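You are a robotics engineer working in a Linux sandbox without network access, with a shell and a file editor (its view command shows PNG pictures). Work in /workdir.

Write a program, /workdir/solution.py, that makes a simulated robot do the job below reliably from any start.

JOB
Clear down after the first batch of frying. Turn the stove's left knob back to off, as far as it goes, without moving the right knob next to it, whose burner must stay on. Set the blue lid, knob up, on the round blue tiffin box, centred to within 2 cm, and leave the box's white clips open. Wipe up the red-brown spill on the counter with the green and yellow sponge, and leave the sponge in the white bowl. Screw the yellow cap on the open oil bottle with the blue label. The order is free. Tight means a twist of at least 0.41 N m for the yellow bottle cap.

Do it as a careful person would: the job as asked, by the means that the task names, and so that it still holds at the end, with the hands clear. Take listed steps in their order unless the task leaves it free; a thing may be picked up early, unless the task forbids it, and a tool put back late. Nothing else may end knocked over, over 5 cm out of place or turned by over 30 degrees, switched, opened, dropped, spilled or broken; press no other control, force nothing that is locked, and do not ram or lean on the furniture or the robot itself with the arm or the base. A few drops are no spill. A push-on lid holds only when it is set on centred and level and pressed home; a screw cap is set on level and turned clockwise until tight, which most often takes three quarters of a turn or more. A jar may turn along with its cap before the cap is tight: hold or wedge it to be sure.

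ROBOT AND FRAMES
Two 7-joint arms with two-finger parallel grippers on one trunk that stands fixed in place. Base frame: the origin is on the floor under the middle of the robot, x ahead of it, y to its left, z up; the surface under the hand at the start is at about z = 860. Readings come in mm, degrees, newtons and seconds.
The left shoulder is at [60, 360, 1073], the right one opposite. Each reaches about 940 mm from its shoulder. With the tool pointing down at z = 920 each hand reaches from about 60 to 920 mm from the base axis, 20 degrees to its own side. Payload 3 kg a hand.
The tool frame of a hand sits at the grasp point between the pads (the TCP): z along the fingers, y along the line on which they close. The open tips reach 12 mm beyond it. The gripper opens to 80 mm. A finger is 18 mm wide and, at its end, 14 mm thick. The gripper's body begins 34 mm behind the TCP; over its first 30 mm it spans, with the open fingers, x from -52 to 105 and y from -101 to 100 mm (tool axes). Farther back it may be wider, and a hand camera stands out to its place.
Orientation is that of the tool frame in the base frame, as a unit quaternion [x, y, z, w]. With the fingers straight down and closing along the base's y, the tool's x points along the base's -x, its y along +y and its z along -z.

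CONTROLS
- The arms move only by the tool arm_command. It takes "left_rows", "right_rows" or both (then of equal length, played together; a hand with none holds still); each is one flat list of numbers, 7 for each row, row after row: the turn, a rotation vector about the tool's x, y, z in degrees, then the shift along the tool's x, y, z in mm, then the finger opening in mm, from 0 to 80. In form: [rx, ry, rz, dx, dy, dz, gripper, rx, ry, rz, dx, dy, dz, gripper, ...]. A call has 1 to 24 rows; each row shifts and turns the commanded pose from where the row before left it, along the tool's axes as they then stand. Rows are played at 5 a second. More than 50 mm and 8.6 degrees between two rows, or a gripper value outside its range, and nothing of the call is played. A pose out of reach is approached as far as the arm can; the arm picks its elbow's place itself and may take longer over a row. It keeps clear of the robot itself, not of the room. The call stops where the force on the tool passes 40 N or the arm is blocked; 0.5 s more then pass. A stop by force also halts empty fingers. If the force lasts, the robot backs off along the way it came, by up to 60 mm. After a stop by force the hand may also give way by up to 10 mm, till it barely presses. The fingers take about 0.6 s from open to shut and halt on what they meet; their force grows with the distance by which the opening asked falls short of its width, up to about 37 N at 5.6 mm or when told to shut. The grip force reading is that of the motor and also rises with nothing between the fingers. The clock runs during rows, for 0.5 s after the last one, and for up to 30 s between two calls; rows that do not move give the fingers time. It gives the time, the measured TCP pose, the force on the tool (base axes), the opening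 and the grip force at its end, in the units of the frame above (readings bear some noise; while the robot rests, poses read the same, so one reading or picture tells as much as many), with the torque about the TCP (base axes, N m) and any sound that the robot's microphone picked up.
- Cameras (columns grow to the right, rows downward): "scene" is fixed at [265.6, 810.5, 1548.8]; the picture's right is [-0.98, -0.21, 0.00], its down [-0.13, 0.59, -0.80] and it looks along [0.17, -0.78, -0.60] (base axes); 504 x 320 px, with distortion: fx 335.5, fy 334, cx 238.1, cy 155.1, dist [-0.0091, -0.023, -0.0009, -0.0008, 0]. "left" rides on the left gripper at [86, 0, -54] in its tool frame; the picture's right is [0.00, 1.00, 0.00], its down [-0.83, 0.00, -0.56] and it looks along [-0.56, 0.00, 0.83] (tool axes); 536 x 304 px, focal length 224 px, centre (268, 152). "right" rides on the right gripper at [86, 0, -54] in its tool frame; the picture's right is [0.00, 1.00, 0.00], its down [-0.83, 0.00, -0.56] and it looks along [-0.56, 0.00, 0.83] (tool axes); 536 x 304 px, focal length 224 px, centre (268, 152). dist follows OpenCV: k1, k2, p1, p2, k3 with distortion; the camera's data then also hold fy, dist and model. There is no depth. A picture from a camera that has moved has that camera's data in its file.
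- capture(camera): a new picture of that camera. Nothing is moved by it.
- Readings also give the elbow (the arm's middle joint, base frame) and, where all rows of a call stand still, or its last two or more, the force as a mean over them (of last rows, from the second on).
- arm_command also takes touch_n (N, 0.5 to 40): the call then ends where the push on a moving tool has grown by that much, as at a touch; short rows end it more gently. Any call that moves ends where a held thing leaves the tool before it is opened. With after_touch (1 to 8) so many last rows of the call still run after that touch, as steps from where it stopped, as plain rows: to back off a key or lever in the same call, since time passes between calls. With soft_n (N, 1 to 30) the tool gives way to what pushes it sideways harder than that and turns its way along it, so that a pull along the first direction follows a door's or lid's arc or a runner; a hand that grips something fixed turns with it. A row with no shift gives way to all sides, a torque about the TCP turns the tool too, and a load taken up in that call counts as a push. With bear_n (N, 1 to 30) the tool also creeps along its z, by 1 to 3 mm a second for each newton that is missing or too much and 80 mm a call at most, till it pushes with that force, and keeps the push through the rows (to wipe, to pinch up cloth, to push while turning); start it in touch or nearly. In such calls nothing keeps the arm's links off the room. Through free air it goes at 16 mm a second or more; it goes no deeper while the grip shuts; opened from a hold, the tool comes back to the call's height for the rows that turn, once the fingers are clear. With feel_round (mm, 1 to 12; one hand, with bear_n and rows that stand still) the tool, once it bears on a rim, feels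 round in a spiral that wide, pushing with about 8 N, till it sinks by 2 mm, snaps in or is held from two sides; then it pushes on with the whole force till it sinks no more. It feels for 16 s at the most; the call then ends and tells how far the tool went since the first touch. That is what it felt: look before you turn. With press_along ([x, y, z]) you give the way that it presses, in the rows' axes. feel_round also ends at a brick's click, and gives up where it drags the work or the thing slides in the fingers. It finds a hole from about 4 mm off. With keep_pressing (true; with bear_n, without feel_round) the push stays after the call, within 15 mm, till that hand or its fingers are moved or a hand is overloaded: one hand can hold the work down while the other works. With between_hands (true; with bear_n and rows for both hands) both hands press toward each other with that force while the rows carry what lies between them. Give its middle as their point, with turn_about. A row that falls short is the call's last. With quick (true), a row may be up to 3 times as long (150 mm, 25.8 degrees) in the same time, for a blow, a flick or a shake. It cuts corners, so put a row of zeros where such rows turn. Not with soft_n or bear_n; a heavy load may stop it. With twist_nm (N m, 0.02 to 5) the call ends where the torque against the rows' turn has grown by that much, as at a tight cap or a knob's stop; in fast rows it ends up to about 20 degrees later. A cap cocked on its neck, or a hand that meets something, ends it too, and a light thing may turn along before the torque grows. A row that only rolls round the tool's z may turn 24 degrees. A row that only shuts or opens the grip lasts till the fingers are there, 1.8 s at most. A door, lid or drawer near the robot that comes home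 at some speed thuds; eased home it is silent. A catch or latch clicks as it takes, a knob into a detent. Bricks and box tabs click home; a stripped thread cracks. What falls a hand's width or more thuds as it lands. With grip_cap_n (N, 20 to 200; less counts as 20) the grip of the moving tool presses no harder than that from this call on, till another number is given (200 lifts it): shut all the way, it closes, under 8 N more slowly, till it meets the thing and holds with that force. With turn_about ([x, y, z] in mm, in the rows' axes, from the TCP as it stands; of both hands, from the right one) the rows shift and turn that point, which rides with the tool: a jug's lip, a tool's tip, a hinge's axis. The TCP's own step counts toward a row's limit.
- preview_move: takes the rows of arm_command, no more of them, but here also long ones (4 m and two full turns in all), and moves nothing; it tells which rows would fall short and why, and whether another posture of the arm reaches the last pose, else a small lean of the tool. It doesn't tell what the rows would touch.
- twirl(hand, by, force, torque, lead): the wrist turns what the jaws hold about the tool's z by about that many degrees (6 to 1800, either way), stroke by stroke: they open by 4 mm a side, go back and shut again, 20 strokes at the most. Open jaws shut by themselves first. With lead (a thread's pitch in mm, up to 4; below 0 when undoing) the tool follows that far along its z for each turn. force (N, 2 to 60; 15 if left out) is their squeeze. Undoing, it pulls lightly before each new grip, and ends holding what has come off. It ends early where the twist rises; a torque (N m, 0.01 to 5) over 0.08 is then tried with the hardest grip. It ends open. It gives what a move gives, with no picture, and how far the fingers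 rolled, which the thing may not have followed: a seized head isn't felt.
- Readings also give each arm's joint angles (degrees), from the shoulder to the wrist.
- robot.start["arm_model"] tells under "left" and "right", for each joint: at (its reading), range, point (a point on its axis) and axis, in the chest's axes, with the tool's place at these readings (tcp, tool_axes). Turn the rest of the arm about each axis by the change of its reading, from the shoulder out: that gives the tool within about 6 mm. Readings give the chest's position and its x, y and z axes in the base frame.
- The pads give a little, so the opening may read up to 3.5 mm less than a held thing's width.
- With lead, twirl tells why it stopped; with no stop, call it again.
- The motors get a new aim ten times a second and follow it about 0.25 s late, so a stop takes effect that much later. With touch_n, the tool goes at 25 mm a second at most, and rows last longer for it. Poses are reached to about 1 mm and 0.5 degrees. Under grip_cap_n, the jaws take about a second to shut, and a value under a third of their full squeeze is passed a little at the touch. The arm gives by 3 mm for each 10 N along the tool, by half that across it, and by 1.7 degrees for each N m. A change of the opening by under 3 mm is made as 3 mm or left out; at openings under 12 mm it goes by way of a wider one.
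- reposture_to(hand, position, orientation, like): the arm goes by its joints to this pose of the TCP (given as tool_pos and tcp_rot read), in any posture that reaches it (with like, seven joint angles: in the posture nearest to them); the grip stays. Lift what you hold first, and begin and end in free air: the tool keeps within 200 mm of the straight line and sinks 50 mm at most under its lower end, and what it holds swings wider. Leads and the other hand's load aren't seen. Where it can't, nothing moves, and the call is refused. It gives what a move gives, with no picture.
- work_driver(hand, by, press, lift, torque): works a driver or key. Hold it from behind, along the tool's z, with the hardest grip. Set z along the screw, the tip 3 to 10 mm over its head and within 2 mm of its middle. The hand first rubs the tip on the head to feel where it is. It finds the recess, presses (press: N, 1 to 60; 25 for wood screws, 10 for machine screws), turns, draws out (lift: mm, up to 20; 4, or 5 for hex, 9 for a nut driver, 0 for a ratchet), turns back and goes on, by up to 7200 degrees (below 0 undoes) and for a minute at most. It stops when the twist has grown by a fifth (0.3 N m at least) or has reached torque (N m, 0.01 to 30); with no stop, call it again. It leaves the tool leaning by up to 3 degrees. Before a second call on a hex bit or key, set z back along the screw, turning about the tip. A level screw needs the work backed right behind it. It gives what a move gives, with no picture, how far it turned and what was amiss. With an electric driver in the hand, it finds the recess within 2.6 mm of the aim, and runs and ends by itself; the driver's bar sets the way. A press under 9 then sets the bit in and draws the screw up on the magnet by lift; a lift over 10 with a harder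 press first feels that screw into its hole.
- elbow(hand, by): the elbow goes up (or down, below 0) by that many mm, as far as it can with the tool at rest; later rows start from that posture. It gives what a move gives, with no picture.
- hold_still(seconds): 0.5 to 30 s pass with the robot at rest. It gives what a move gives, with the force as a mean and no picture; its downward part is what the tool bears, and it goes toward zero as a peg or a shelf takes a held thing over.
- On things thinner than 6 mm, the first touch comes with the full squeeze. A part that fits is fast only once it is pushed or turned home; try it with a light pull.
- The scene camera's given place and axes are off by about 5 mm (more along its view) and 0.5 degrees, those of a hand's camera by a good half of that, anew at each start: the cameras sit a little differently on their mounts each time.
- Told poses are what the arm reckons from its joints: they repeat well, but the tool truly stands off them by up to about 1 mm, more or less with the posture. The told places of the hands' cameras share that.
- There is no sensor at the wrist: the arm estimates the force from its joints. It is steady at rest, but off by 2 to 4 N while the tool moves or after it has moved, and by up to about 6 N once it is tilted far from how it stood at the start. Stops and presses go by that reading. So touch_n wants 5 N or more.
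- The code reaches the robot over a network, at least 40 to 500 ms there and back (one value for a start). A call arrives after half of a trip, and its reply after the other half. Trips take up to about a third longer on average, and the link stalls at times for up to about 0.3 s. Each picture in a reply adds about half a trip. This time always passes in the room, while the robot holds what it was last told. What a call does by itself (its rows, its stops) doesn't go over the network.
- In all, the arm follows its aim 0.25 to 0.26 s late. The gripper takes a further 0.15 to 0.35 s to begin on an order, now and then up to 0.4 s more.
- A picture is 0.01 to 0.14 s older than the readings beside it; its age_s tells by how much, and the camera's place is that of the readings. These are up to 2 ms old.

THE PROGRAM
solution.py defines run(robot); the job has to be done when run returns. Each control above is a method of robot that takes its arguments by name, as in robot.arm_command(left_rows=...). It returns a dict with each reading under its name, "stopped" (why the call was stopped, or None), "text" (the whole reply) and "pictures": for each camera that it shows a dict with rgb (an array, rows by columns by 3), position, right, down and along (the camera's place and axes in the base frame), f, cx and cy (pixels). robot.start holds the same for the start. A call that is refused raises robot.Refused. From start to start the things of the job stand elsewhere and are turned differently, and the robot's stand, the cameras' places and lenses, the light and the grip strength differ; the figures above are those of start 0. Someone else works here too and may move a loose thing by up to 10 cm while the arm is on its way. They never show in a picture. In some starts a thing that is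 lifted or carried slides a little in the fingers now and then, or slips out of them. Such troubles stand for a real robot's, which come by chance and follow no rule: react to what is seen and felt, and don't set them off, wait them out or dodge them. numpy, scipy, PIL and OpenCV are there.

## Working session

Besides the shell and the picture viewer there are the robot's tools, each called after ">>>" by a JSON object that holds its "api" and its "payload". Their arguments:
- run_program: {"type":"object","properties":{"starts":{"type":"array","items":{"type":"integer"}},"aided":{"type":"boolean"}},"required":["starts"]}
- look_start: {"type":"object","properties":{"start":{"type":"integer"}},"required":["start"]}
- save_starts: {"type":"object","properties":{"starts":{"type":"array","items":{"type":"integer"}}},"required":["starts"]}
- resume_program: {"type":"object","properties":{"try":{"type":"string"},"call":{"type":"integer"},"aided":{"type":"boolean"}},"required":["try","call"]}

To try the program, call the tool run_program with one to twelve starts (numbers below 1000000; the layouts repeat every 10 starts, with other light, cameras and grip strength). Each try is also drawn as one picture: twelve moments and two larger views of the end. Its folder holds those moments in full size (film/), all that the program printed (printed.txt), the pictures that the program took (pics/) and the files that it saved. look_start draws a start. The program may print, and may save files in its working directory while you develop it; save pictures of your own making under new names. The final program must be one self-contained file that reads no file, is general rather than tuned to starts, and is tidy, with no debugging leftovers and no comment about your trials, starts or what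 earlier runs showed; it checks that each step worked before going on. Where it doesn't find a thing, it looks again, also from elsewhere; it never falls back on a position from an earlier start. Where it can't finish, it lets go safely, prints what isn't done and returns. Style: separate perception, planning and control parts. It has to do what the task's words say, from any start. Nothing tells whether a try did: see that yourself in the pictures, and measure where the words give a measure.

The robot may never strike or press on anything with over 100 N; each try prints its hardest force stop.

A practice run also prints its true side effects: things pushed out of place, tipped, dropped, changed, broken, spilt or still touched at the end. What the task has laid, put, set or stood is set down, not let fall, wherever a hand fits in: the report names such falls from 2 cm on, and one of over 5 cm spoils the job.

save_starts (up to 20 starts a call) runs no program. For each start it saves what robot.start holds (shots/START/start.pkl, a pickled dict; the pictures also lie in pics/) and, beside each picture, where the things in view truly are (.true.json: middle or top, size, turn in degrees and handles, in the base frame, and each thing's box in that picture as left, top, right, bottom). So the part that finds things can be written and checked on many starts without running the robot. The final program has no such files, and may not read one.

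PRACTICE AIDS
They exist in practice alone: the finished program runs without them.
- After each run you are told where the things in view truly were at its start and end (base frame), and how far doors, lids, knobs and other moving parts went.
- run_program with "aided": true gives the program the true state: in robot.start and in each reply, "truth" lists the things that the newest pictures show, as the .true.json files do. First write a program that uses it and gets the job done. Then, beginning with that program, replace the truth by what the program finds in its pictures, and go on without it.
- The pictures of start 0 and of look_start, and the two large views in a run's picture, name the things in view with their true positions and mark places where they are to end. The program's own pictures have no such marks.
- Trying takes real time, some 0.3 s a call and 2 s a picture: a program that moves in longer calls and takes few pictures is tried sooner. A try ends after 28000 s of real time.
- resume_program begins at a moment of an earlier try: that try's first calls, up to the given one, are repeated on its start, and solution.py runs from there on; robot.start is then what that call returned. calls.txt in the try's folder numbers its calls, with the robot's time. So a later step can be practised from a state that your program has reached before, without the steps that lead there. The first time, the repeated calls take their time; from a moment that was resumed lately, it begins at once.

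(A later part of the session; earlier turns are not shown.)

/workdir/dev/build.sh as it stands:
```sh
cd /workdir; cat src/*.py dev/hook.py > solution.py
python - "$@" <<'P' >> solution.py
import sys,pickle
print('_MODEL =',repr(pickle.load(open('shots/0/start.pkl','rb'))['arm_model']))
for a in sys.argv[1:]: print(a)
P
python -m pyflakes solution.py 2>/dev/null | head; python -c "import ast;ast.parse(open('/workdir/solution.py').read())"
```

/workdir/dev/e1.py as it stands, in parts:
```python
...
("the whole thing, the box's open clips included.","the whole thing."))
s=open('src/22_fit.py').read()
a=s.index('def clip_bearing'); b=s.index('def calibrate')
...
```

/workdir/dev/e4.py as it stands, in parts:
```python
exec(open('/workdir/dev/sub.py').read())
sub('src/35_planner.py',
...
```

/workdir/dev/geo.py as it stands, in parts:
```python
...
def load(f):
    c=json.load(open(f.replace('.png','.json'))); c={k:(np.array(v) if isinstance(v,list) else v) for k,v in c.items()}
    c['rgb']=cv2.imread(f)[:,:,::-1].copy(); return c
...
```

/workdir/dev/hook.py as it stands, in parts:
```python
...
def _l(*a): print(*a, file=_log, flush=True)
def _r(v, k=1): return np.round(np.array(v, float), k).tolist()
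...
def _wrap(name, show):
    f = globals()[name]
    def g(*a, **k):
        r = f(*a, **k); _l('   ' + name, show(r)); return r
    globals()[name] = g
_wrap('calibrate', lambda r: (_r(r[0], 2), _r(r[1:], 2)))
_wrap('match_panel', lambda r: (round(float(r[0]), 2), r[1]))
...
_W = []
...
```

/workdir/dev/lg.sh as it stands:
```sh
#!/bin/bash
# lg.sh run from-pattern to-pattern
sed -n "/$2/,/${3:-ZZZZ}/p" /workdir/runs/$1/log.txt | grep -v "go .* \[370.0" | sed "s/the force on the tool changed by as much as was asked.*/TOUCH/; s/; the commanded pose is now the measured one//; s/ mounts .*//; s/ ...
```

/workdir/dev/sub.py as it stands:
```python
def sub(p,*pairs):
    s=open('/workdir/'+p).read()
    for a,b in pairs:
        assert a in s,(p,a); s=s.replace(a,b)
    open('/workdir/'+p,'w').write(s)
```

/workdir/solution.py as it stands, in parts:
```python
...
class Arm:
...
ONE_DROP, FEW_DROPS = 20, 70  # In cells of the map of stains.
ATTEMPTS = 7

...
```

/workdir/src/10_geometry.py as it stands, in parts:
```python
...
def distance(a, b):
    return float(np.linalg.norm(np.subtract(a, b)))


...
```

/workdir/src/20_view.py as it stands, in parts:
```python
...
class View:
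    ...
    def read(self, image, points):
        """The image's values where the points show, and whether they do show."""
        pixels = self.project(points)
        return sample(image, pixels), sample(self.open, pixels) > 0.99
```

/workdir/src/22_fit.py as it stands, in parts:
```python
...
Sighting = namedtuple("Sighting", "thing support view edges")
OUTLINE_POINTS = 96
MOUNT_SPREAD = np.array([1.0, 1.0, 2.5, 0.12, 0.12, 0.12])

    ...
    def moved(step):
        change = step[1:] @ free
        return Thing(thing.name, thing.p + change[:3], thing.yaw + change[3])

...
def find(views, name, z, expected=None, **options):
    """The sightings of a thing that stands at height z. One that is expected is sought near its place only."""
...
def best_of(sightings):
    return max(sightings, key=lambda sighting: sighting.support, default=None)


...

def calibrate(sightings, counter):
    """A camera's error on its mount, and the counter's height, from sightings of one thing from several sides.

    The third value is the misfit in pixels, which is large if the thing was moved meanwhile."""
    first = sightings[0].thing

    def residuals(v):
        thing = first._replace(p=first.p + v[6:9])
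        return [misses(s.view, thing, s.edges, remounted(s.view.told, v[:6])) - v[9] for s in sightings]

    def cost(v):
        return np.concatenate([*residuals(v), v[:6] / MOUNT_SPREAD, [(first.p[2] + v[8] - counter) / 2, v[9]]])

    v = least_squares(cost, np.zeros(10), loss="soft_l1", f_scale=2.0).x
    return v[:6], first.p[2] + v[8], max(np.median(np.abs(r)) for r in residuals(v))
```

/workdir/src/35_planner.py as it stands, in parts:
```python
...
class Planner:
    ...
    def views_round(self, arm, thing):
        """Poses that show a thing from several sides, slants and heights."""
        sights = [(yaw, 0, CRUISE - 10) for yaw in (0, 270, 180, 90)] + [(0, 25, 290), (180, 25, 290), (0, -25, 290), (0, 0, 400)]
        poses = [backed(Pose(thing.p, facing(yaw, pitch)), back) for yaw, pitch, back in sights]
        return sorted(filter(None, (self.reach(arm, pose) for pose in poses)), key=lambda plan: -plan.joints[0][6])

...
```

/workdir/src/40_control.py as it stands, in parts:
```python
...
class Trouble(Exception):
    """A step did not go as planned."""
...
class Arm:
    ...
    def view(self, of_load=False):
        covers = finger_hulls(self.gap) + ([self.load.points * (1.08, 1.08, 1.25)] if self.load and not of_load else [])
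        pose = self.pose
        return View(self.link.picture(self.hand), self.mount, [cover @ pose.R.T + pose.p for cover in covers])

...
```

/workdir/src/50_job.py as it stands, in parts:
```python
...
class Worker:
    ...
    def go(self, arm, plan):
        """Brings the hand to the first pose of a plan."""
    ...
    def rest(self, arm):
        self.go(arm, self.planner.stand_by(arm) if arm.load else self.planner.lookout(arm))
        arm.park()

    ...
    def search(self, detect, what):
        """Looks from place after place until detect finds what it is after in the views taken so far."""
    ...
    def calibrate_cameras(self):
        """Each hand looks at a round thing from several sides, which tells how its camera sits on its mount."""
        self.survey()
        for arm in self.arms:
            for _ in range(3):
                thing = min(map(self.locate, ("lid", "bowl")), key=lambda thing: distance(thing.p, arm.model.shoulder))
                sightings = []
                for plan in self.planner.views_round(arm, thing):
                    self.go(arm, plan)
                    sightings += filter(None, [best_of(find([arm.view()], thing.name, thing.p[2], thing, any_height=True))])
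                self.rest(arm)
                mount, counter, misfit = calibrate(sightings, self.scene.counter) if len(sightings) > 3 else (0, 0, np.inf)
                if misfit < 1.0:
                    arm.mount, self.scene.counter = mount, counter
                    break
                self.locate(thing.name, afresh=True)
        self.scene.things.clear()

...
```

View /workdir/dev/a.png

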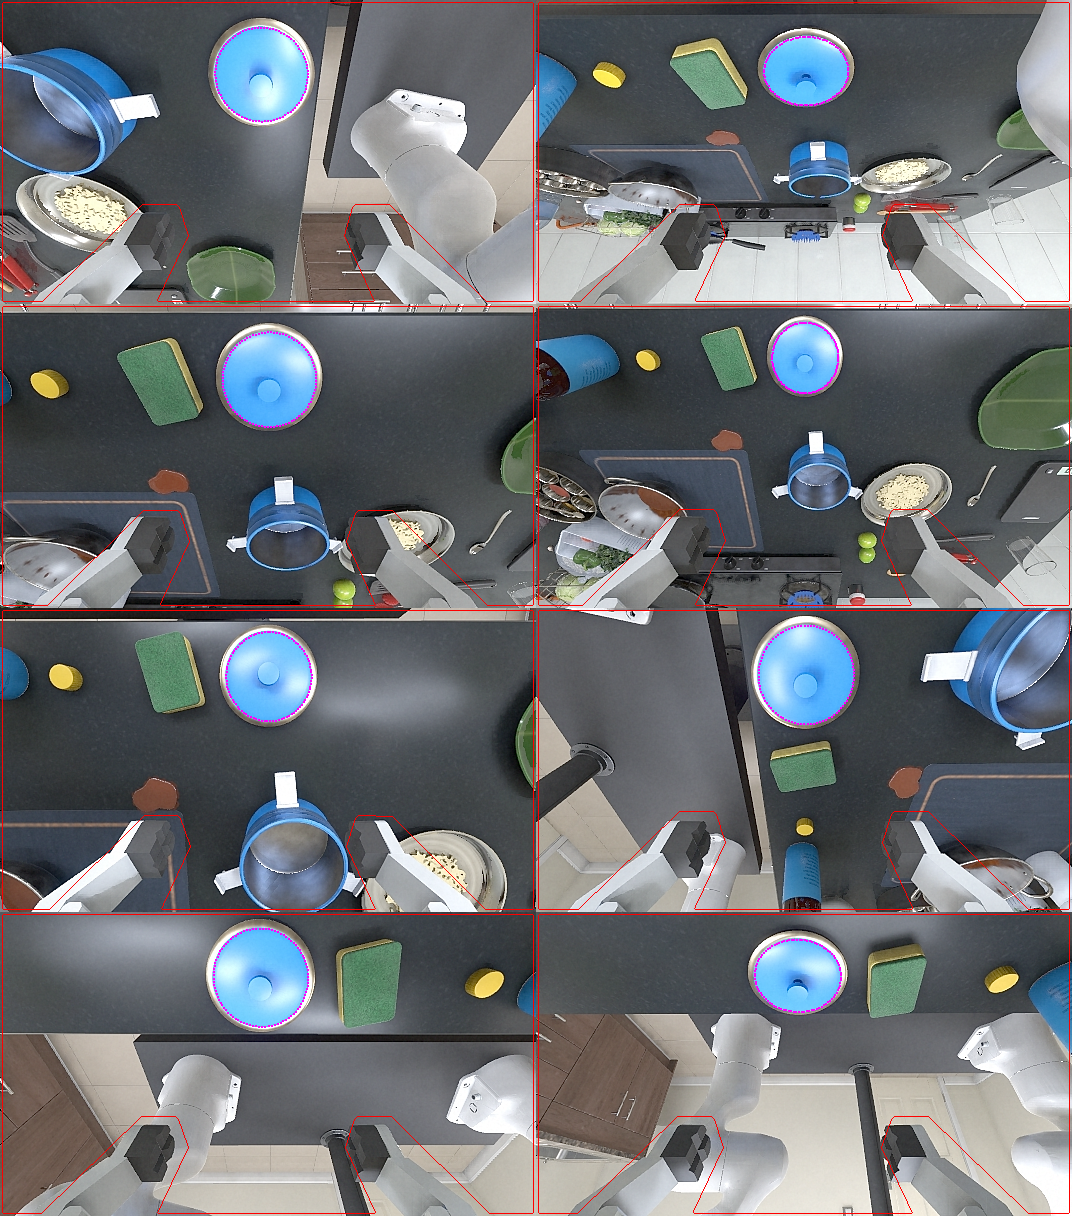

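```bash
cd /workdir && python - <<'P'
exec(open('/workdir/dev/sub.py').read())
sub('src/22_fit.py',('''def calibrate(sightings, counter):
    """A camera's error on its mount, and the counter's height, from sightings of one thing from several sides.

    The third value is the misfit in pixels, which is large if the thing was moved meanwhile."""
''','''def fit_mount(sightings, counter):
    """A camera's error on its mount, and the counter's height, from sightings of one thing from several sides."""
'''),
('''    return v[:6], first.p[2] + v[8], max(np.median(np.abs(r)) for r in residuals(v))
''','''    return Calibration(v[:6], first.p[2] + v[8], max(np.median(np.abs(r)) for r in residuals(v)))


def calibrate(sightings, counter):
    """Like fit_mount, but one sighting may be left out. None if they do not agree, as when the thing was moved."""
    if len(sightings) < 4:
        return None
    best = fit_mount(sightings, counter)
    if best.misfit > 0.55 and len(sightings) > 5:
        best = min((fit_mount(some, counter) for some in itertools.combinations(sightings, len(sightings) - 1)),
                   key=lambda calibration: calibration.misfit)
    return best if best.misfit < 1.2 else None
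'''),
('''OUTLINE_POINTS = 96
''','''Calibration = namedtuple("Calibration", "mount counter misfit")
OUTLINE_POINTS = 96
'''))
s=open('src/50_job.py').read()
a=s.index("        for arm in self.arms:\n            for _ in range(3):"); b=s.index("        self.scene.things.clear()")
s=s[:a]+'''        for arm in (arm for arm in self.arms if not arm.mount.any()):
            thing = min(map(self.locate, ("lid", "bowl")), key=lambda thing: distance(thing.p, arm.model.shoulder))
            sightings = []
            for plan in self.planner.views_round(arm, thing):
                self.go(arm, plan)
                sightings.append(best_of(find([arm.view()], thing.name, thing.p[2], thing, any_height=True)))
            self.rest(arm)
            calibration = calibrate(list(filter(None, sightings)), self.scene.counter)
            if calibration is None:
                raise Trouble(f"the views of the {thing.name} do not agree")
            arm.mount, self.scene.counter = calibration.mount, calibration.counter
'''+s[b:]
open('src/50_job.py','w').write(s)
sub('dev/hook.py',("_wrap('calibrate', lambda r: (_r(r[0], 2), _r(r[1:], 2)))","_wrap('calibrate', lambda r: r and (_r(r[0], 2), _r(r[1:], 2)))"))
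P
python - <<'P'
import glob,re,numpy as np
for f in sorted(glob.glob('/workdir/runs/03[237]*/log.txt')):
    t=open(f).read()
    t=t[t.index('===== screw'):t.index('===== set the lid')].split('\n')
    tw=[i for i,l in enumerate(t) if ' twirl ' in l]
    if not tw: continue
    pos=lambda l: np.array(eval(re.search(r'(\[[-\d., ]+\]) gap',l).group(1)))
    nb=[l for l in t[:tw[0]] if 'note bottle' in l][-1]; b=np.array(eval(re.search(r'\[.*?\]',nb).group(0)))
    cl=[l for l in t if 'check_load' in l]
    i0=t.index(cl[0]); touch=[l for l in t[i0:tw[0]] if 'touch_n' in l and 'stopped' in l][0]
    hold=[l for l in t if "'grip_cap_n': 200.0" in l and re.search(r'gap (5[5-9]|6\d)\.\d (2|3|4)\d',l)][0]
    print(f[14:-8],'bottle est',b[:2],'first touch',pos(touch),'twirl end - est',(pos(t[tw[0]])-b)[:2].round(1),'holder-est',(pos(hold)-b)[:2].round(1),cl[0][14:60],'feel' if any('feel_round' in l for l in t) else '',len(cl))
P
```

```text
032_start114 bottle est [ 454.7 -218.9] first touch [ 455.9 -218.  1067.8] twirl end - est [-0.3  0.5] holder-est [-1.6  5.4] True [0.2, 0.0, 14.3] -> [1.1, 0.0, 14.3] err   1
032_start116 bottle est [ 475.6 -112.5] first touch [ 475.3 -112.1 1066.4] twirl end - est [0.4 0.3] holder-est [-2.7  3.7] True [-0.4, -0.0, 14.3] -> [-0.5, 0.0, 14.6] e  1
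032_start124 bottle est [ 455.1 -217.3] first touch [ 454.7 -216.8 1066.9] twirl end - est [0.2 0.4] holder-est [-1.7  6.3] True [-0.7, -0.0, 14.2] -> [-0.4, 0.0, 13.6] e  1
032_start136 bottle est [ 475.4 -111.8] first touch [ 474.7 -111.1 1076.3] twirl end - est [-0.2 -1.1] holder-est [-3.   5.5] True [-0.3, -0.0, 14.2] -> [-0.9, -0.0, 14.5]  feel 1
032_start4 bottle est [ 454.6 -217.5] first touch [ 454.  -218.3 1066.7] twirl end - est [-0.7 -0.7] holder-est [-1.5  5.2] True [0.1, -0.0, 14.4] -> [-0.2, -0.0, 14.9] e  1
033_start200 bottle est [ 406.4 -118. ] first touch [ 405.3 -119.4 1076.8] twirl end - est [-0.3  1.9] holder-est [-0.4  6. ] True [-0.2, 0.0, 14.6] -> [-2.3, 0.0, 16.2]  feel 1
033_start201 bottle est [ 314.2 -172.9] first touch [ 313.3 -173.3 1066.7] twirl end - est [ 0.  -0.1] holder-est [-0.9  6.2] True [0.3, 0.0, 14.3] -> [-0.9, 0.0, 15.7]   1
033_start202 bottle est [435.1 -72. ] first touch [ 434.6  -71.  1066.8] twirl end - est [0.  1.6] holder-est [0.5 5.5] True [-0.3, -0.0, 14.6] -> [-0.6, -0.0, 14.9]   1
033_start203 bottle est [ 412.7 -146.9] first touch [ 413.5 -146.2 1066.7] twirl end - est [0.6 0.7] holder-est [-0.2  6.9] True [1.0, 0.0, 14.2] -> [0.8, 0.0, 15.0]   1
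033_start204 bottle est [ 453.5 -217.3] first touch [ 455.  -217.1 1076.9] twirl end - est [ 1.1 -1.2] holder-est [-1.   5.2] True [1.3, -0.0, 14.7] -> [0.7, 0.0, 15.5]  feel 1
033_start205 bottle est [ 316.5 -169.3] first touch [ 315.8 -169.9 1076.8] twirl end - est [-1.   1.6] holder-est [-0.4  4.6] True [-0.1, 0.0, 14.2] -> [-1.1, 0.0, 15.5]  feel 1
033_start206 bottle est [ 475.2 -111.2] first touch [ 475.  -110.6 1075.9] twirl end - est [ 0.1 -1.8] holder-est [-2.9  6.2] True [-0.3, -0.0, 14.4] -> [-0.3, 0.0, 14.6]  feel 1
033_start207 bottle est [ 359.2 -104.8] first touch [ 359.7 -103.8 1067.7] twirl end - est [-0.5 -0.1] holder-est [-0.3  6.3] True [0.2, -0.0, 15.2] -> [0.7, -0.0, 14.8]   1
033_start209 bottle est [450.2 -49.1] first touch [ 446.6  -48.5 1076.2] twirl end - est [-0.2  0.4] holder-est [0.5 6. ] True [-0.6, -0.0, 14.2] -> [-3.4, 0.0, 16.5]  feel 1
033_start210 bottle est [ 406.2 -118.9] first touch [ 406.  -118.5 1076.3] twirl end - est [0.  2.9] holder-est [0.1 6.1] True [-0.4, -0.0, 14.6] -> [-0.7, 0.0, 14.6]  feel 1
033_start211 bottle est [ 313.6 -170.5] first touch [ 312.4 -170.5 1075.9] twirl end - est [ 1.1 -2. ] holder-est [0.2 5.1] True [-0.2, -0.0, 14.6] -> [-1.4, 0.0, 14.9]  feel 1
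037_start208 bottle est [399.  -71.8] first touch [ 399.5  -74.2 1075.7] twirl end - est [0.2 1.1] holder-est [-0.4  5.2] True [0.6, 0.0, 14.2] -> [-2.1, 0.0, 16.0]  feel 1
037_start301 bottle est [ 313.  -171.1] first touch [ 313.5 -170.1 1076.8] twirl end - est [-0.3 -1.7] holder-est [0.5 6. ] True [0.0, -0.0, 13.9] -> [0.4, -0.0, 13.7]  feel 1
037_start302 bottle est [434.2 -70. ] first touch [ 433.5  -69.7 1067.4] twirl end - est [-0.6  0.6] holder-est [0.2 5.5] True [-0.4, -0.0, 14.2] -> [-1.4, 0.0, 14.6]   1
037_start303 bottle est [ 413.1 -148.5] first touch [ 414.7 -147.5 1067.6] twirl end - est [0.2 1.3] holder-est [-0.8  6.1] True [0.5, -0.0, 14.3] -> [1.3, 0.0, 14.2]   1
037_start304 bottle est [ 453.5 -215.6] first touch [ 454.1 -215.2 1078.2] twirl end - est [ 0.7 -4.2] holder-est [-1.6  5. ] True [0.1, -0.0, 14.5] -> [0.3, 0.0, 15.2]  feel 1
037_start305 bottle est [ 314.4 -169.9] first touch [ 313.2 -169.2 1066.2] twirl end - est [0.2 1. ] holder-est [-0.4  5.2] True [0.4, 0.0, 14.3] -> [-1.5, -0.0, 16.1]   1
037_start306 bottle est [ 474.7 -109.4] first touch [ 474.3 -109.1 1077.6] twirl end - est [-0.2 -3.1] holder-est [-2.8  4.9] True [-0.6, -0.0, 14.3] -> [-1.1, 0.0, 14.8]  feel 1
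037_start307 bottle est [ 358.1 -104. ] first touch [ 358.5 -103.9 1067.3] twirl end - est [-0.6  0.1] holder-est [0.5 6.7] True [-0.3, 0.0, 14.6] -> [-0.2, 0.0, 14.5]   1
037_start308 bottle est [400.5 -71.1] first touch [ 402.  -73. 1077.] twirl end - est [-0.2 -0.6] holder-est [-0.5  5.3] True [-0.6, 0.0, 14.5] -> [-2.3, 0.0, 16.8]  feel 1
037_start309 bottle est [450.3 -49. ] first touch [ 448.5  -47.8 1076. ] twirl end - est [ 0.3 -0.1] holder-est [0.1 5.6] True [-0.1, 0.0, 13.8] -> [-1.1, 0.0, 15.2]  feel 1
037_start310 bottle est [ 406.4 -116.8] first touch [ 405.5 -117.6 1066.2] twirl end - est [-1.4 -0.6] holder-est [0.1 5.8] True [-0.3, 0.0, 14.3] -> [-2.1, -0.0, 15.5]   1
037_start311 bottle est [ 317.9 -179.2] first touch [ 316.7 -179.8 1076.6] twirl end - est [-1.   6.6] holder-est [-1.1  5.7] True [-0.4, 0.0, 14.5] -> [-1.5, -0.0, 15.4]  feel 1
```

```bash
cd /workdir && cat >> dev/hook.py <<'P'
_DROP = None
_rows_through = Arm.rows_through
def _rows2(self, poses, step):
    global _DROP
    rows = _rows_through(self, poses, step)
    if _DROP and self.load and self.load.name == 'lid' and 'box' in _W[0].scene.things and len(rows) > 10:
        box = _W[0].scene.things['box'].p
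        d = _DROP[int(self.link.robot.start['pictures']['left']['rgb'].astype(int).sum()) % len(_DROP)] if 'pictures' in self.link.robot.start else _DROP[0]
        k = next(i for i, (_, p) in enumerate(rows) if distance(p.p[:2], box[:2]) < d + 35)
        rows = rows[:k + 3]
        for row, _ in rows[k:]: row[6] = 60.0
        _DROP = None; _l('DROP at', d, _r(rows[k][1].p)); print('drop at', d)
    return rows
Arm.rows_through = _rows2
P
bash dev/build.sh '_ONLY=[0,5]' '_DROP=[45,70,95,120,145]'; sed -i 's/^ATTEMPTS = 7/ATTEMPTS = 3/' solution.py
```

```text
(no output)
```

>>> {"api": "run_program", "payload": {"starts": [300,301,302,303,304,305,306,307], "aided": true}}

```text
start 300: the program ran to its end; ended at 240 s after 133 calls; force stops 0; side effects: sponge was laid on the spill, not wiped over it; picture: runs/042_start300/film.png
truly, at the start (base frame, mm): left stove knob middle [934.0, 5.0, 906.0], turned to 90.0 degrees (shut 0.0, open 170.0); tiffin lid middle [325.0, 308.0, 879.0], turned 164.0 degrees; blue tiffin box middle [626.0, 216.0, 903.0], turned -175.0 degrees; sponge middle [319.0, 7.0, 876.0]; blue oil bottle middle [406.0, -117.0, 961.0], turned -8.0 degrees; right stove knob middle [934.0, -85.0, 906.0], turned to 90.0 degrees (shut 0.0, open 170.0); front tiffin clip middle [667.0, 307.0, 906.0], turned to 100.0 degrees (shut 0.0, open 100.0); back tiffin clip middle [694.0, 144.0, 906.0], turned to 100.0 degrees (shut 0.0, open 100.0); side tiffin clip middle [528.0, 200.0, 906.0], turned to 100.0 degrees (shut 0.0, open 100.0); kadai pan middle [674.0, -240.0, 908.0], turned -90.0 degrees; mustard cup middle [602.0, -401.0, 885.0], turned -90.0 degrees; coriander cup middle [663.0, -411.0, 885.0], turned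 -90.0 degrees; spice spoon middle [687.0, -481.0, 907.0], turned -110.0 degrees; cumin cup middle [563.0, -449.0, 885.0], turned -90.0 degrees; chilli cup middle [624.0, -459.0, 885.0], turned -90.0 degrees; round spice box middle [624.0, -459.0, 890.0], turned -90.0 degrees
truly, at the end (base frame, mm): left stove knob middle [934.0, 5.0, 906.0], turned to 90.0 degrees (shut 0.0, open 170.0); tiffin lid middle [555.0, 279.0, 930.0], turned -150.0 degrees; blue tiffin box middle [626.0, 216.0, 903.0], turned -174.0 degrees; sponge middle [319.0, 7.0, 876.0]; mixing bowl top [385.0, -388.0, 868.0], turned -125.0 degrees; blue oil bottle middle [406.0, -117.0, 961.0], turned -8.0 degrees; right stove knob middle [934.0, -85.0, 906.0], turned to 90.0 degrees (shut 0.0, open 170.0); cereal bowl middle [385.0, -388.0, 894.0], turned -125.0 degrees; side tiffin clip middle [528.0, 199.0, 906.0], turned to 100.0 degrees (shut 0.0, open 100.0)
truly, parts that move: left stove knob turns from 0 (shut) to 170 (open) degrees: 90 at the start, 90 to 90 on the way, 90 at the end; right stove knob turns from 0 (shut) to 170 (open) degrees: 90 at the start, 90 to 90 on the way, 90 at the end; front tiffin clip turns from 0 (shut) to 100 (open) degrees: 100 at the start, 100 to 100 on the way, 100 at the end; back tiffin clip turns from 0 (shut) to 100 (open) degrees: 100 at the start, 100 to 100 on the way, 100 at the end; side tiffin clip turns from 0 (shut) to 100 (open) degrees: 100 at the start, 100 to 100 on the way, 100 at the end; top counter unit drawer slides from 0 (shut) to 475 (open) mm: 0 at the start, 0 to 0 on the way, 0 at the end
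Done: calibrate the hand cameras.
drop at 70
Trying to set the lid on the box: the lid slipped out of the left hand.
Trying to set the lid on the box: the lid is not to be seen.
Trying to set the lid on the box: the lid is not to be seen.
NOT DONE: set the lid on the box.
calls 133 cpu 64

start 301: the program ran to its end; ended at 305 s after 159 calls; force stops 0; side effects: sponge was laid on the spill, not wiped over it; picture: runs/042_start301/film.png
truly, at the start (base frame, mm): left stove knob middle [934.0, 55.0, 906.0], turned to 90.0 degrees (shut 0.0, open 170.0); tiffin lid middle [320.0, 211.0, 879.0], turned 171.0 degrees; blue tiffin box middle [570.0, 243.0, 903.0], turned 57.0 degrees; sponge middle [318.0, 76.0, 876.0]; mixing bowl top [396.0, -414.0, 868.0], turned 163.0 degrees; blue oil bottle middle [314.0, -173.0, 961.0], turned 41.0 degrees; right stove knob middle [934.0, -35.0, 906.0], turned to 90.0 degrees (shut 0.0, open 170.0); back tiffin clip middle [471.0, 235.0, 906.0], turned to 100.0 degrees (shut 0.0, open 100.0); front tiffin clip middle [615.0, 154.0, 906.0], turned to 100.0 degrees (shut 0.0, open 100.0); side tiffin clip middle [619.0, 330.0, 906.0], turned to 100.0 degrees (shut 0.0, open 100.0); cereal bowl middle [396.0, -414.0, 894.0], turned 163.0 degrees; mustard cup middle [602.0, -351.0, 885.0], turned -90.0 degrees; cumin cup middle [562.0, -400.0, 885.0], turned -90.0 degrees; kadai pan middle [674.0, -190.0, 908.0], turned -90.0 degrees
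truly, at the end (base frame, mm): left stove knob middle [934.0, 55.0, 906.0], turned to 90.0 degrees (shut 0.0, open 170.0); tiffin lid middle [381.0, 223.0, 900.0], turned -150.0 degrees; blue tiffin box middle [570.0, 243.0, 903.0], turned 57.0 degrees; sponge middle [318.0, 76.0, 876.0]; mixing bowl top [396.0, -414.0, 868.0], turned 163.0 degrees; blue oil bottle middle [314.0, -173.0, 961.0], turned 41.0 degrees; right stove knob middle [934.0, -35.0, 906.0], turned to 90.0 degrees (shut 0.0, open 170.0); back tiffin clip middle [471.0, 235.0, 906.0], turned to 100.0 degrees (shut 0.0, open 100.0); cereal bowl middle [396.0, -414.0, 894.0], turned 163.0 degrees
truly, parts that move: left stove knob turns from 0 (shut) to 170 (open) degrees: 90 at the start, 90 to 90 on the way, 90 at the end; right stove knob turns from 0 (shut) to 170 (open) degrees: 90 at the start, 90 to 90 on the way, 90 at the end; back tiffin clip turns from 0 (shut) to 100 (open) degrees: 100 at the start, 100 to 100 on the way, 100 at the end; front tiffin clip turns from 0 (shut) to 100 (open) degrees: 100 at the start, 100 to 100 on the way, 100 at the end; side tiffin clip turns from 0 (shut) to 100 (open) degrees: 100 at the start, 100 to 100 on the way, 100 at the end; top counter unit drawer slides from 0 (shut) to 475 (open) mm: 0 at the start, 0 to 0 on the way, 0 at the end
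Done: calibrate the hand cameras.
drop at 70
Trying to set the lid on the box: the lid slipped out of the left hand.
Trying to set the lid on the box: the lid could not be closed in on.
Trying to set the lid on the box: the lid could not be closed in on.
NOT DONE: set the lid on the box.
calls 159 cpu 90

start 302: the program ran to its end; ended at 144 s after 84 calls; force stops 0; side effects: sponge was laid on the spill, not wiped over it; picture: runs/042_start302/film.png
truly, at the start (base frame, mm): left stove knob middle [934.0, 105.0, 906.0], turned to 90.0 degrees (shut 0.0, open 170.0); tiffin lid middle [455.0, 273.0, 879.0], turned -45.0 degrees; blue tiffin box middle [762.0, 283.0, 903.0], turned 23.0 degrees; sponge middle [387.0, 59.0, 876.0]; mixing bowl top [345.0, -338.0, 868.0], turned 9.0 degrees; blue oil bottle middle [436.0, -71.0, 961.0], turned 99.0 degrees; right stove knob middle [934.0, 15.0, 906.0], turned to 90.0 degrees (shut 0.0, open 170.0); back tiffin clip middle [675.0, 331.0, 906.0], turned to 100.0 degrees (shut 0.0, open 100.0); kadai pan middle [674.0, -140.0, 908.0], turned -90.0 degrees; cereal bowl middle [345.0, -338.0, 894.0], turned 9.0 degrees; mustard cup middle [602.0, -301.0, 885.0], turned -90.0 degrees; cumin cup middle [562.0, -350.0, 885.0], turned -90.0 degrees
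truly, at the end (base frame, mm): left stove knob middle [934.0, 105.0, 906.0], turned to 90.0 degrees (shut 0.0, open 170.0); tiffin lid middle [764.0, 283.0, 960.0], turned -3.0 degrees; blue tiffin box middle [762.0, 283.0, 903.0], turned 22.0 degrees; sponge middle [387.0, 59.0, 876.0]; mixing bowl top [345.0, -338.0, 868.0], turned 9.0 degrees; blue oil bottle middle [436.0, -71.0, 961.0], turned 99.0 degrees; right stove knob middle [934.0, 15.0, 906.0], turned to 90.0 degrees (shut 0.0, open 170.0); cereal bowl middle [345.0, -338.0, 894.0], turned 9.0 degrees
truly, parts that move: left stove knob turns from 0 (shut) to 170 (open) degrees: 90 at the start, 90 to 90 on the way, 90 at the end; right stove knob turns from 0 (shut) to 170 (open) degrees: 90 at the start, 90 to 90 on the way, 90 at the end; back tiffin clip turns from 0 (shut) to 100 (open) degrees: 100 at the start, 100 to 100 on the way, 100 at the end; front tiffin clip turns from 0 (shut) to 100 (open) degrees: 100 at the start, 100 to 100 on the way, 100 at the end; side tiffin clip turns from 0 (shut) to 100 (open) degrees: 100 at the start, 100 to 100 on the way, 100 at the end
Done: calibrate the hand cameras.
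drop at 145
Trying to set the lid on the box: the lid slipped out of the left hand.
Done: set the lid on the box.
calls 84 cpu 27

start 303: the program ran to its end; ended at 259 s after 134 calls; force stops 0; side effects: sponge was laid on the spill, not wiped over it; picture: runs/042_start303/film.png
truly, at the start (base frame, mm): left stove knob middle [934.0, 105.0, 906.0], turned to 90.0 degrees (shut 0.0, open 170.0); tiffin lid middle [386.0, 390.0, 879.0], turned 142.0 degrees; blue tiffin box middle [730.0, 315.0, 903.0], turned 83.0 degrees; sponge middle [362.0, 72.0, 876.0]; blue oil bottle middle [412.0, -147.0, 961.0], turned -31.0 degrees; right stove knob middle [934.0, 15.0, 906.0], turned to 90.0 degrees (shut 0.0, open 170.0); back tiffin clip middle [645.0, 264.0, 906.0], turned to 100.0 degrees (shut 0.0, open 100.0); kadai pan middle [674.0, -140.0, 908.0], turned -90.0 degrees; salt jar lid middle [879.0, -156.0, 967.0], turned -90.0 degrees; mustard cup middle [602.0, -301.0, 885.0], turned -90.0 degrees; coriander cup middle [663.0, -311.0, 885.0], turned -90.0 degrees; spice spoon middle [687.0, -381.0, 907.0], turned -110.0 degrees; side tiffin clip middle [735.0, 414.0, 906.0], turned to 100.0 degrees (shut 0.0, open 100.0); blue work mat middle [734.0, -83.0, 861.0], turned -90.0 degrees; front tiffin clip middle [810.0, 255.0, 906.0], turned to 100.0 degrees (shut 0.0, open 100.0); chilli cup middle [624.0, -359.0, 885.0], turned -90.0 degrees
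truly, at the end (base frame, mm): left stove knob middle [934.0, 105.0, 906.0], turned to 90.0 degrees (shut 0.0, open 170.0); tiffin lid middle [634.0, 333.0, 929.0], turned 125.0 degrees; blue tiffin box middle [731.0, 315.0, 903.0], turned 83.0 degrees; sponge middle [362.0, 72.0, 876.0]; mixing bowl top [410.0, -331.0, 868.0], turned 4.0 degrees; blue oil bottle middle [412.0, -147.0, 961.0], turned -31.0 degrees; right stove knob middle [934.0, 15.0, 906.0], turned to 90.0 degrees (shut 0.0, open 170.0); cereal bowl middle [410.0, -331.0, 894.0], turned 4.0 degrees
truly, parts that move: left stove knob turns from 0 (shut) to 170 (open) degrees: 90 at the start, 90 to 90 on the way, 90 at the end; right stove knob turns from 0 (shut) to 170 (open) degrees: 90 at the start, 90 to 90 on the way, 90 at the end; back tiffin clip turns from 0 (shut) to 100 (open) degrees: 100 at the start, 100 to 100 on the way, 100 at the end; side tiffin clip turns from 0 (shut) to 100 (open) degrees: 100 at the start, 100 to 100 on the way, 100 at the end; front tiffin clip turns from 0 (shut) to 100 (open) degrees: 100 at the start, 100 to 100 on the way, 100 at the end
Done: calibrate the hand cameras.
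drop at 95
Trying to set the lid on the box: the lid slipped out of the left hand.
Trying to set the lid on the box: the lid is not to be seen.
Trying to set the lid on the box: the lid is not to be seen.
NOT DONE: set the lid on the box.
calls 134 cpu 50

start 304: the program ran to its end; ended at 154 s after 81 calls; force stops 0; side effects: sponge was laid on the spill, not wiped over it; picture: runs/042_start304/film.png
truly, at the start (base frame, mm): left stove knob middle [934.0, 5.0, 906.0], turned to 90.0 degrees (shut 0.0, open 170.0); tiffin lid middle [349.0, 285.0, 879.0], turned -93.0 degrees; blue tiffin box middle [568.0, 132.0, 903.0], turned -3.0 degrees; sponge middle [275.0, 72.0, 876.0]; mixing bowl top [397.0, -372.0, 868.0], turned 93.0 degrees; blue oil bottle middle [454.0, -218.0, 961.0], turned -115.0 degrees; right stove knob middle [934.0, -85.0, 906.0], turned to 90.0 degrees (shut 0.0, open 170.0); back tiffin clip middle [512.0, 214.0, 906.0], turned to 100.0 degrees (shut 0.0, open 100.0); front tiffin clip middle [513.0, 49.0, 906.0], turned to 100.0 degrees (shut 0.0, open 100.0); side tiffin clip middle [668.0, 133.0, 906.0], turned to 100.0 degrees (shut 0.0, open 100.0); kadai pan middle [674.0, -240.0, 908.0], turned -90.0 degrees; mustard cup middle [602.0, -401.0, 885.0], turned -90.0 degrees; semolina plate middle [665.0, 430.0, 873.0], turned -90.0 degrees
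truly, at the end (base frame, mm): left stove knob middle [934.0, 5.0, 906.0], turned to 90.0 degrees (shut 0.0, open 170.0); tiffin lid middle [570.0, 133.0, 960.0], turned -138.0 degrees; blue tiffin box middle [568.0, 132.0, 903.0], turned -4.0 degrees; sponge middle [275.0, 72.0, 876.0]; mixing bowl top [397.0, -372.0, 868.0], turned 93.0 degrees; blue oil bottle middle [454.0, -218.0, 961.0], turned -115.0 degrees; right stove knob middle [934.0, -85.0, 906.0], turned to 90.0 degrees (shut 0.0, open 170.0); cereal bowl middle [397.0, -372.0, 894.0], turned 93.0 degrees; back tiffin clip middle [512.0, 214.0, 906.0], turned to 100.0 degrees (shut 0.0, open 100.0)
truly, parts that move: left stove knob turns from 0 (shut) to 170 (open) degrees: 90 at the start, 90 to 90 on the way, 90 at the end; right stove knob turns from 0 (shut) to 170 (open) degrees: 90 at the start, 90 to 90 on the way, 90 at the end; back tiffin clip turns from 0 (shut) to 100 (open) degrees: 100 at the start, 100 to 100 on the way, 100 at the end; front tiffin clip turns from 0 (shut) to 100 (open) degrees: 100 at the start, 100 to 100 on the way, 100 at the end; side tiffin clip turns from 0 (shut) to 100 (open) degrees: 100 at the start, 100 to 100 on the way, 100 at the end; top counter unit drawer slides from 0 (shut) to 475 (open) mm: 0 at the start, 0 to 0 on the way, 0 at the end
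Done: calibrate the hand cameras.
drop at 70
Trying to set the lid on the box: the lid slipped out of the left hand.
Done: set the lid on the box.
calls 81 cpu 28

start 305: the program ran to its end; ended at 136 s after 84 calls; force stops 0; side effects: sponge was laid on the spill, not wiped over it; picture: runs/042_start305/film.png
truly, at the start (base frame, mm): left stove knob middle [934.0, 55.0, 906.0], turned to 90.0 degrees (shut 0.0, open 170.0); tiffin lid middle [309.0, 357.0, 879.0], turned 19.0 degrees; blue tiffin box middle [668.0, 266.0, 903.0], turned -76.0 degrees; sponge middle [365.0, 98.0, 876.0]; blue oil bottle middle [314.0, -169.0, 961.0], turned -83.0 degrees; right stove knob middle [934.0, -35.0, 906.0], turned to 90.0 degrees (shut 0.0, open 170.0); front tiffin clip middle [572.0, 294.0, 906.0], turned to 100.0 degrees (shut 0.0, open 100.0); side tiffin clip middle [698.0, 171.0, 906.0], turned to 100.0 degrees (shut 0.0, open 100.0); back tiffin clip middle [730.0, 344.0, 906.0], turned to 100.0 degrees (shut 0.0, open 100.0); yellow bottle cap middle [320.0, -80.0, 868.0], turned -90.0 degrees; kadai pan middle [674.0, -190.0, 908.0], turned -90.0 degrees
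truly, at the end (base frame, mm): left stove knob middle [934.0, 55.0, 906.0], turned to 90.0 degrees (shut 0.0, open 170.0); tiffin lid middle [668.0, 267.0, 960.0], turned 28.0 degrees; blue tiffin box middle [668.0, 266.0, 903.0], turned -76.0 degrees; sponge middle [365.0, 98.0, 876.0]; mixing bowl top [317.0, -397.0, 868.0], turned -38.0 degrees; blue oil bottle middle [314.0, -169.0, 961.0], turned -83.0 degrees; right stove knob middle [934.0, -35.0, 906.0], turned to 90.0 degrees (shut 0.0, open 170.0); cereal bowl middle [317.0, -397.0, 894.0], turned -38.0 degrees; front tiffin clip middle [572.0, 294.0, 906.0], turned to 100.0 degrees (shut 0.0, open 100.0)
truly, parts that move: left stove knob turns from 0 (shut) to 170 (open) degrees: 90 at the start, 90 to 90 on the way, 90 at the end; right stove knob turns from 0 (shut) to 170 (open) degrees: 90 at the start, 90 to 90 on the way, 90 at the end; front tiffin clip turns from 0 (shut) to 100 (open) degrees: 100 at the start, 100 to 100 on the way, 100 at the end; side tiffin clip turns from 0 (shut) to 100 (open) degrees: 100 at the start, 100 to 100 on the way, 100 at the end; back tiffin clip turns from 0 (shut) to 100 (open) degrees: 100 at the start, 100 to 100 on the way, 100 at the end; top counter unit drawer slides from 0 (shut) to 475 (open) mm: 0 at the start, 0 to 0 on the way, 0 at the end
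Done: calibrate the hand cameras.
drop at 45
Trying to set the lid on the box: the lid slipped out of the left hand.
Done: set the lid on the box.
calls 84 cpu 32

start 306: the program ran to its end; ended at 172 s after 76 calls; force stops 0; side effects: sponge was laid on the spill, not wiped over it; picture: runs/042_start306/film.png
truly, at the start (base frame, mm): left stove knob middle [934.0, 105.0, 906.0], turned to 90.0 degrees (shut 0.0, open 170.0); tiffin lid middle [314.0, 291.0, 879.0], turned -148.0 degrees; blue tiffin box middle [515.0, 253.0, 903.0], turned 20.0 degrees; sponge middle [320.0, 96.0, 876.0]; mixing bowl top [353.0, -352.0, 868.0], turned -15.0 degrees; blue oil bottle middle [475.0, -112.0, 961.0], turned -87.0 degrees; right stove knob middle [934.0, 15.0, 906.0], turned to 90.0 degrees (shut 0.0, open 170.0); side tiffin clip middle [606.0, 294.0, 906.0], turned to 100.0 degrees (shut 0.0, open 100.0); back tiffin clip middle [430.0, 305.0, 906.0], turned to 100.0 degrees (shut 0.0, open 100.0); front tiffin clip middle [498.0, 155.0, 906.0], turned to 100.0 degrees (shut 0.0, open 100.0); kadai pan middle [674.0, -140.0, 908.0], turned -90.0 degrees; mustard cup middle [602.0, -301.0, 885.0], turned -90.0 degrees; semolina plate middle [665.0, 530.0, 873.0], turned -90.0 degrees; cumin cup middle [562.0, -350.0, 885.0], turned -90.0 degrees; coriander cup middle [663.0, -311.0, 885.0], turned -90.0 degrees; chilli cup middle [624.0, -359.0, 885.0], turned -90.0 degrees
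truly, at the end (base frame, mm): left stove knob middle [934.0, 105.0, 906.0], turned to 90.0 degrees (shut 0.0, open 170.0); tiffin lid middle [329.0, 287.0, 879.0], turned -147.0 degrees; blue tiffin box middle [515.0, 253.0, 903.0], turned 20.0 degrees; sponge middle [320.0, 96.0, 876.0]; mixing bowl top [353.0, -352.0, 868.0], turned -15.0 degrees; blue oil bottle middle [475.0, -112.0, 961.0], turned -87.0 degrees; right stove knob middle [934.0, 15.0, 906.0], turned to 90.0 degrees (shut 0.0, open 170.0); back tiffin clip middle [430.0, 305.0, 906.0], turned to 100.0 degrees (shut 0.0, open 100.0); cereal bowl middle [353.0, -352.0, 894.0], turned -15.0 degrees; front tiffin clip middle [498.0, 155.0, 906.0], turned to 100.0 degrees (shut 0.0, open 100.0)
truly, parts that move: left stove knob turns from 0 (shut) to 170 (open) degrees: 90 at the start, 90 to 90 on the way, 90 at the end; right stove knob turns from 0 (shut) to 170 (open) degrees: 90 at the start, 90 to 90 on the way, 90 at the end; side tiffin clip turns from 0 (shut) to 100 (open) degrees: 100 at the start, 100 to 100 on the way, 100 at the end; back tiffin clip turns from 0 (shut) to 100 (open) degrees: 100 at the start, 100 to 100 on the way, 100 at the end; front tiffin clip turns from 0 (shut) to 100 (open) degrees: 100 at the start, 100 to 100 on the way, 100 at the end; top counter unit drawer slides from 0 (shut) to 475 (open) mm: 0 at the start, 0 to 0 on the way, 0 at the end
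Done: calibrate the hand cameras.
drop at 70
Trying to set the lid on the box: the lid slipped out of the left hand.
Trying to set the lid on the box: reposture_to was refused: it found no way there; nothing moved.
Trying to set the lid on the box: reposture_to was refused: it found no way there; nothing moved.
NOT DONE: set the lid on the box.
calls 76 cpu 66

start 307: the program ran to its end; ended at 126 s after 81 calls; force stops 0; side effects: sponge was laid on the spill, not wiped over it; picture: runs/042_start307/film.png
truly, at the start (base frame, mm): left stove knob middle [934.0, 105.0, 906.0], turned to 90.0 degrees (shut 0.0, open 170.0); tiffin lid middle [385.0, 274.0, 879.0], turned 87.0 degrees; blue tiffin box middle [599.0, 272.0, 903.0], turned 19.0 degrees; sponge middle [311.0, 110.0, 876.0]; blue oil bottle middle [358.0, -104.0, 961.0], turned -94.0 degrees; right stove knob middle [934.0, 15.0, 906.0], turned to 90.0 degrees (shut 0.0, open 170.0); kadai pan middle [674.0, -140.0, 908.0], turned -90.0 degrees; mustard cup middle [602.0, -301.0, 885.0], turned -90.0 degrees; back tiffin clip middle [515.0, 326.0, 906.0], turned to 100.0 degrees (shut 0.0, open 100.0); coriander cup middle [663.0, -311.0, 885.0], turned -90.0 degrees; front tiffin clip middle [580.0, 174.0, 906.0], turned to 100.0 degrees (shut 0.0, open 100.0); salt jar lid middle [879.0, -156.0, 967.0], turned -90.0 degrees; spice spoon middle [687.0, -381.0, 907.0], turned -110.0 degrees; chilli cup middle [624.0, -359.0, 885.0], turned -90.0 degrees; cumin cup middle [563.0, -349.0, 885.0], turned -90.0 degrees; round spice box middle [624.0, -359.0, 890.0], turned -90.0 degrees
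truly, at the end (base frame, mm): left stove knob middle [934.0, 105.0, 906.0], turned to 90.0 degrees (shut 0.0, open 170.0); tiffin lid middle [606.0, 272.0, 960.0], turned 145.0 degrees; blue tiffin box middle [605.0, 273.0, 903.0], turned 18.0 degrees; sponge middle [311.0, 110.0, 876.0]; mixing bowl top [318.0, -315.0, 868.0], turned -141.0 degrees; blue oil bottle middle [358.0, -104.0, 961.0], turned -94.0 degrees; right stove knob middle [934.0, 15.0, 906.0], turned to 90.0 degrees (shut 0.0, open 170.0); cereal bowl middle [318.0, -315.0, 894.0], turned -141.0 degrees; back tiffin clip middle [522.0, 328.0, 906.0], turned to 100.0 degrees (shut 0.0, open 100.0)
truly, parts that move: left stove knob turns from 0 (shut) to 170 (open) degrees: 90 at the start, 90 to 90 on the way, 90 at the end; right stove knob turns from 0 (shut) to 170 (open) degrees: 90 at the start, 90 to 90 on the way, 90 at the end; back tiffin clip turns from 0 (shut) to 100 (open) degrees: 100 at the start, 100 to 100 on the way, 100 at the end; front tiffin clip turns from 0 (shut) to 100 (open) degrees: 100 at the start, 100 to 100 on the way, 100 at the end; side tiffin clip turns from 0 (shut) to 100 (open) degrees: 100 at the start, 100 to 100 on the way, 100 at the end
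Done: calibrate the hand cameras.
drop at 120
Trying to set the lid on the box: the lid slipped out of the left hand.
Done: set the lid on the box.
calls 81 cpu 23
```

```bash
cd /workdir && W=170 dev/lg.sh 042_start306 "= set the lid" "ZZZ" | grep -v "shot\|note" | head -42; ls runs/042_start300/film runs/042_start300/pics | head -30; python - <<'P'
import cv2,glob,numpy as np
ims=[]
for s in (300,301,303):
    f=cv2.imread(f'runs/042_start{s}/film.png'); ims.append(f[600:])
cv2.imwrite('dev/a.png',np.vstack(ims))
P
```

```text
===== set the lid on the box after call 34
   go left merit 28 [518.2,250,1126] yaw 0 tilt 10 [12,-9,0,119,2,79,12]
37 t74 repos l n0  [518,249.9,1126.1] gap 79.9 0.1 F [1,-2,2] q [8,-9,3,119,2,80,11] 
39 t77 repos l n0  [370.1,310,1291.2] gap 79.9 0.1 F [2,-1,0] q [7,-32,0,116,1,108,7] 
   go left merit 18 [316.4,288.4,894.4] yaw -30 tilt 20 [19,-34,0,141,-3,93,-10]
42 t90 repos l n0  [340.4,274.9,1126.4] gap 79.9 0.1 F [2,-2,2] q [18,-34,0,141,-3,93,-10] 
44 t94 l n7  [340.9,273.9,970.4] gap 60.1 0.0 F [1,-2,1] q [18,-24,1,157,-3,66,-8] 
46 t96 l n2  [325.9,282.7,924.6] gap 60.1 0.0 F [1,-2,0] q [17,-21,0,163,-4,58,-8] 
47 t97 l n1  [327.9,282.1,924.1] gap 60.1 0.1 F [0,-1,1] q [17,-21,0,162,-4,58,-8] 
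49 t99 l n1  [327.8,282.1,924.2] gap 60.1 0.1 F [-0,-1,1] q [17,-21,0,162,-4,58,-8] 
50 t100 l n1  [327.1,282.5,925.3] gap 60.1 0.0 F [1,-0,0] q [17,-21,0,162,-4,58,-9] 
51 t103 l n9 {'touch_n': 10} [317,287.9,894.2] gap 60.1 0.1 F [0,-2,0] q [17,-18,0,165,-4,52,-8] 
52 t105 l n1 {'grip_cap_n': 200} [317.1,287.7,894.2] gap 28.4 33.6 F [0,-2,0] q [17,-18,0,165,-4,52,-9] 
53 t107 l n4  [330.8,280.4,936.9] gap 28.4 34.2 F [0,-0,-2] q [17,-22,0,161,-3,61,-9] 
   go left merit 28 [518.4,250.2,975.2] yaw -30 tilt 20 [14,-1,0,115,-4,85,-13]
DROP at 70 [424.6,265.3,1016.9]
54 t109 l n10  [357.2,276.8,1016.4] gap 0.0 21.7 F [0,-2,0] q [17,-26,0,151,-3,75,-11] stopped in row 6 (left hand): the held thing left the tool
TROUBLE the lid slipped out of the left hand
55 t110 r n1 {'grip_cap_n': 200.0} [370,-310.1,1292.9] gap 79.9 0.1 F [0,0,-0] q [7,-32,0,115,1,109,7] 
56 t111 l n1 {'grip_cap_n': 200.0} [356.8,276.9,1016.3] gap 60.4 0.0 F [0,-2,0] q [17,-26,0,151,-3,75,-11] 
57 t113 l n3  [356.7,277.2,1126.1] gap 60.4 0.1 F [2,-2,0] q [17,-31,0,139,-3,92,-12] 
58 t115 repos l n0  [370.3,310.2,1291] gap 60.4 0.1 F [2,-2,-1] q [8,-32,0,115,1,108,8] 
===== set the lid on the box after call 58
   go left merit 28 [518.1,250.2,1126] yaw 0 tilt 10 [12,-9,0,119,2,79,12]
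61 t120 repos l n0  [518.1,249.9,1126.2] gap 60.4 0.1 F [1,-0,0] q [9,-9,2,119,2,80,11] 
   go right merit 18 [328.9,284.2,894.4] yaw 40 tilt 20 [70,11,0,101,-12,50,37]
TROUBLE reposture_to was refused: it found no way there; nothing moved
64 t141 r n1 {'grip_cap_n': 200.0} [370.1,-310,1292.9] gap 79.9 0.1 F [0,0,-1] q [7,-32,0,115,1,109,7] 
65 t142 l n1 {'grip_cap_n': 200.0} [518.1,249.8,1126] gap 79.9 0.1 F [1,-0,-0] q [9,-9,2,119,2,79,11] 
66 t144 repos l n0  [369.8,310.2,1291] gap 79.9 0.1 F [2,-1,-0] q [7,-32,0,115,1,108,8] 
===== set the lid on the box after call 66
   go left merit 28 [518.3,250.2,1126] yaw 0 tilt 10 [12,-9,0,119,2,79,12]
69 t150 repos l n0  [518.7,250,1125.9] gap 79.9 0.0 F [-0,1,1] q [8,-9,3,118,2,80,11] 
   go right merit 18 [329.1,284.2,894.4] yaw 40 tilt 20 [70,11,0,101,-12,50,37]
TROUBLE reposture_to was refused: it found no way there; nothing moved
72 t167 r n1 {'grip_cap_n': 200.0} [370,-310,1292.9] gap 79.9 0.0 F [-0,-0,-1] q [7,-32,0,115,1,109,7] 
73 t168 l n1 {'grip_cap_n': 200.0} [518.4,250.3,1126.2] gap 79.9 0.2 F [-0,1,1] q [8,-9,3,119,2,79,11] 
74 t170 repos l n0  [370,310,1290.9] gap 79.9 0.0 F [2,-2,-0] q [7,-32,0,115,1,108,8] 
75 t171 r n1 {'grip_cap_n': 200.0} [370,-309.9,1292.9] gap 79.9 0.1 F [0,-1,-1] q [7,-32,0,115,1,109,7] 
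76 t172 l n1 {'grip_cap_n': 200.0} [370.1,310.1,1291] gap 79.9 0.1 F [1,-2,0] q [7,-32,0,115,1,108,7] 
runs/042_start300/film:
00_0s.png
01_27s.png
02_41s.png
03_59s.png
04_80s.png
05_98s.png
06_116s.png
07_142s.png
08_158s.png
09_186s.png
10_208s.png
11_240s.png

runs/042_start300/pics:
000_left.json
000_left.png
000_right.json
000_right.png
000_scene.json
000_scene.png
003_left.json
003_left.png
004_right.json
004_right.png
007_left.json
007_left.png
009_left.json
009_left.png
011_left.json
```

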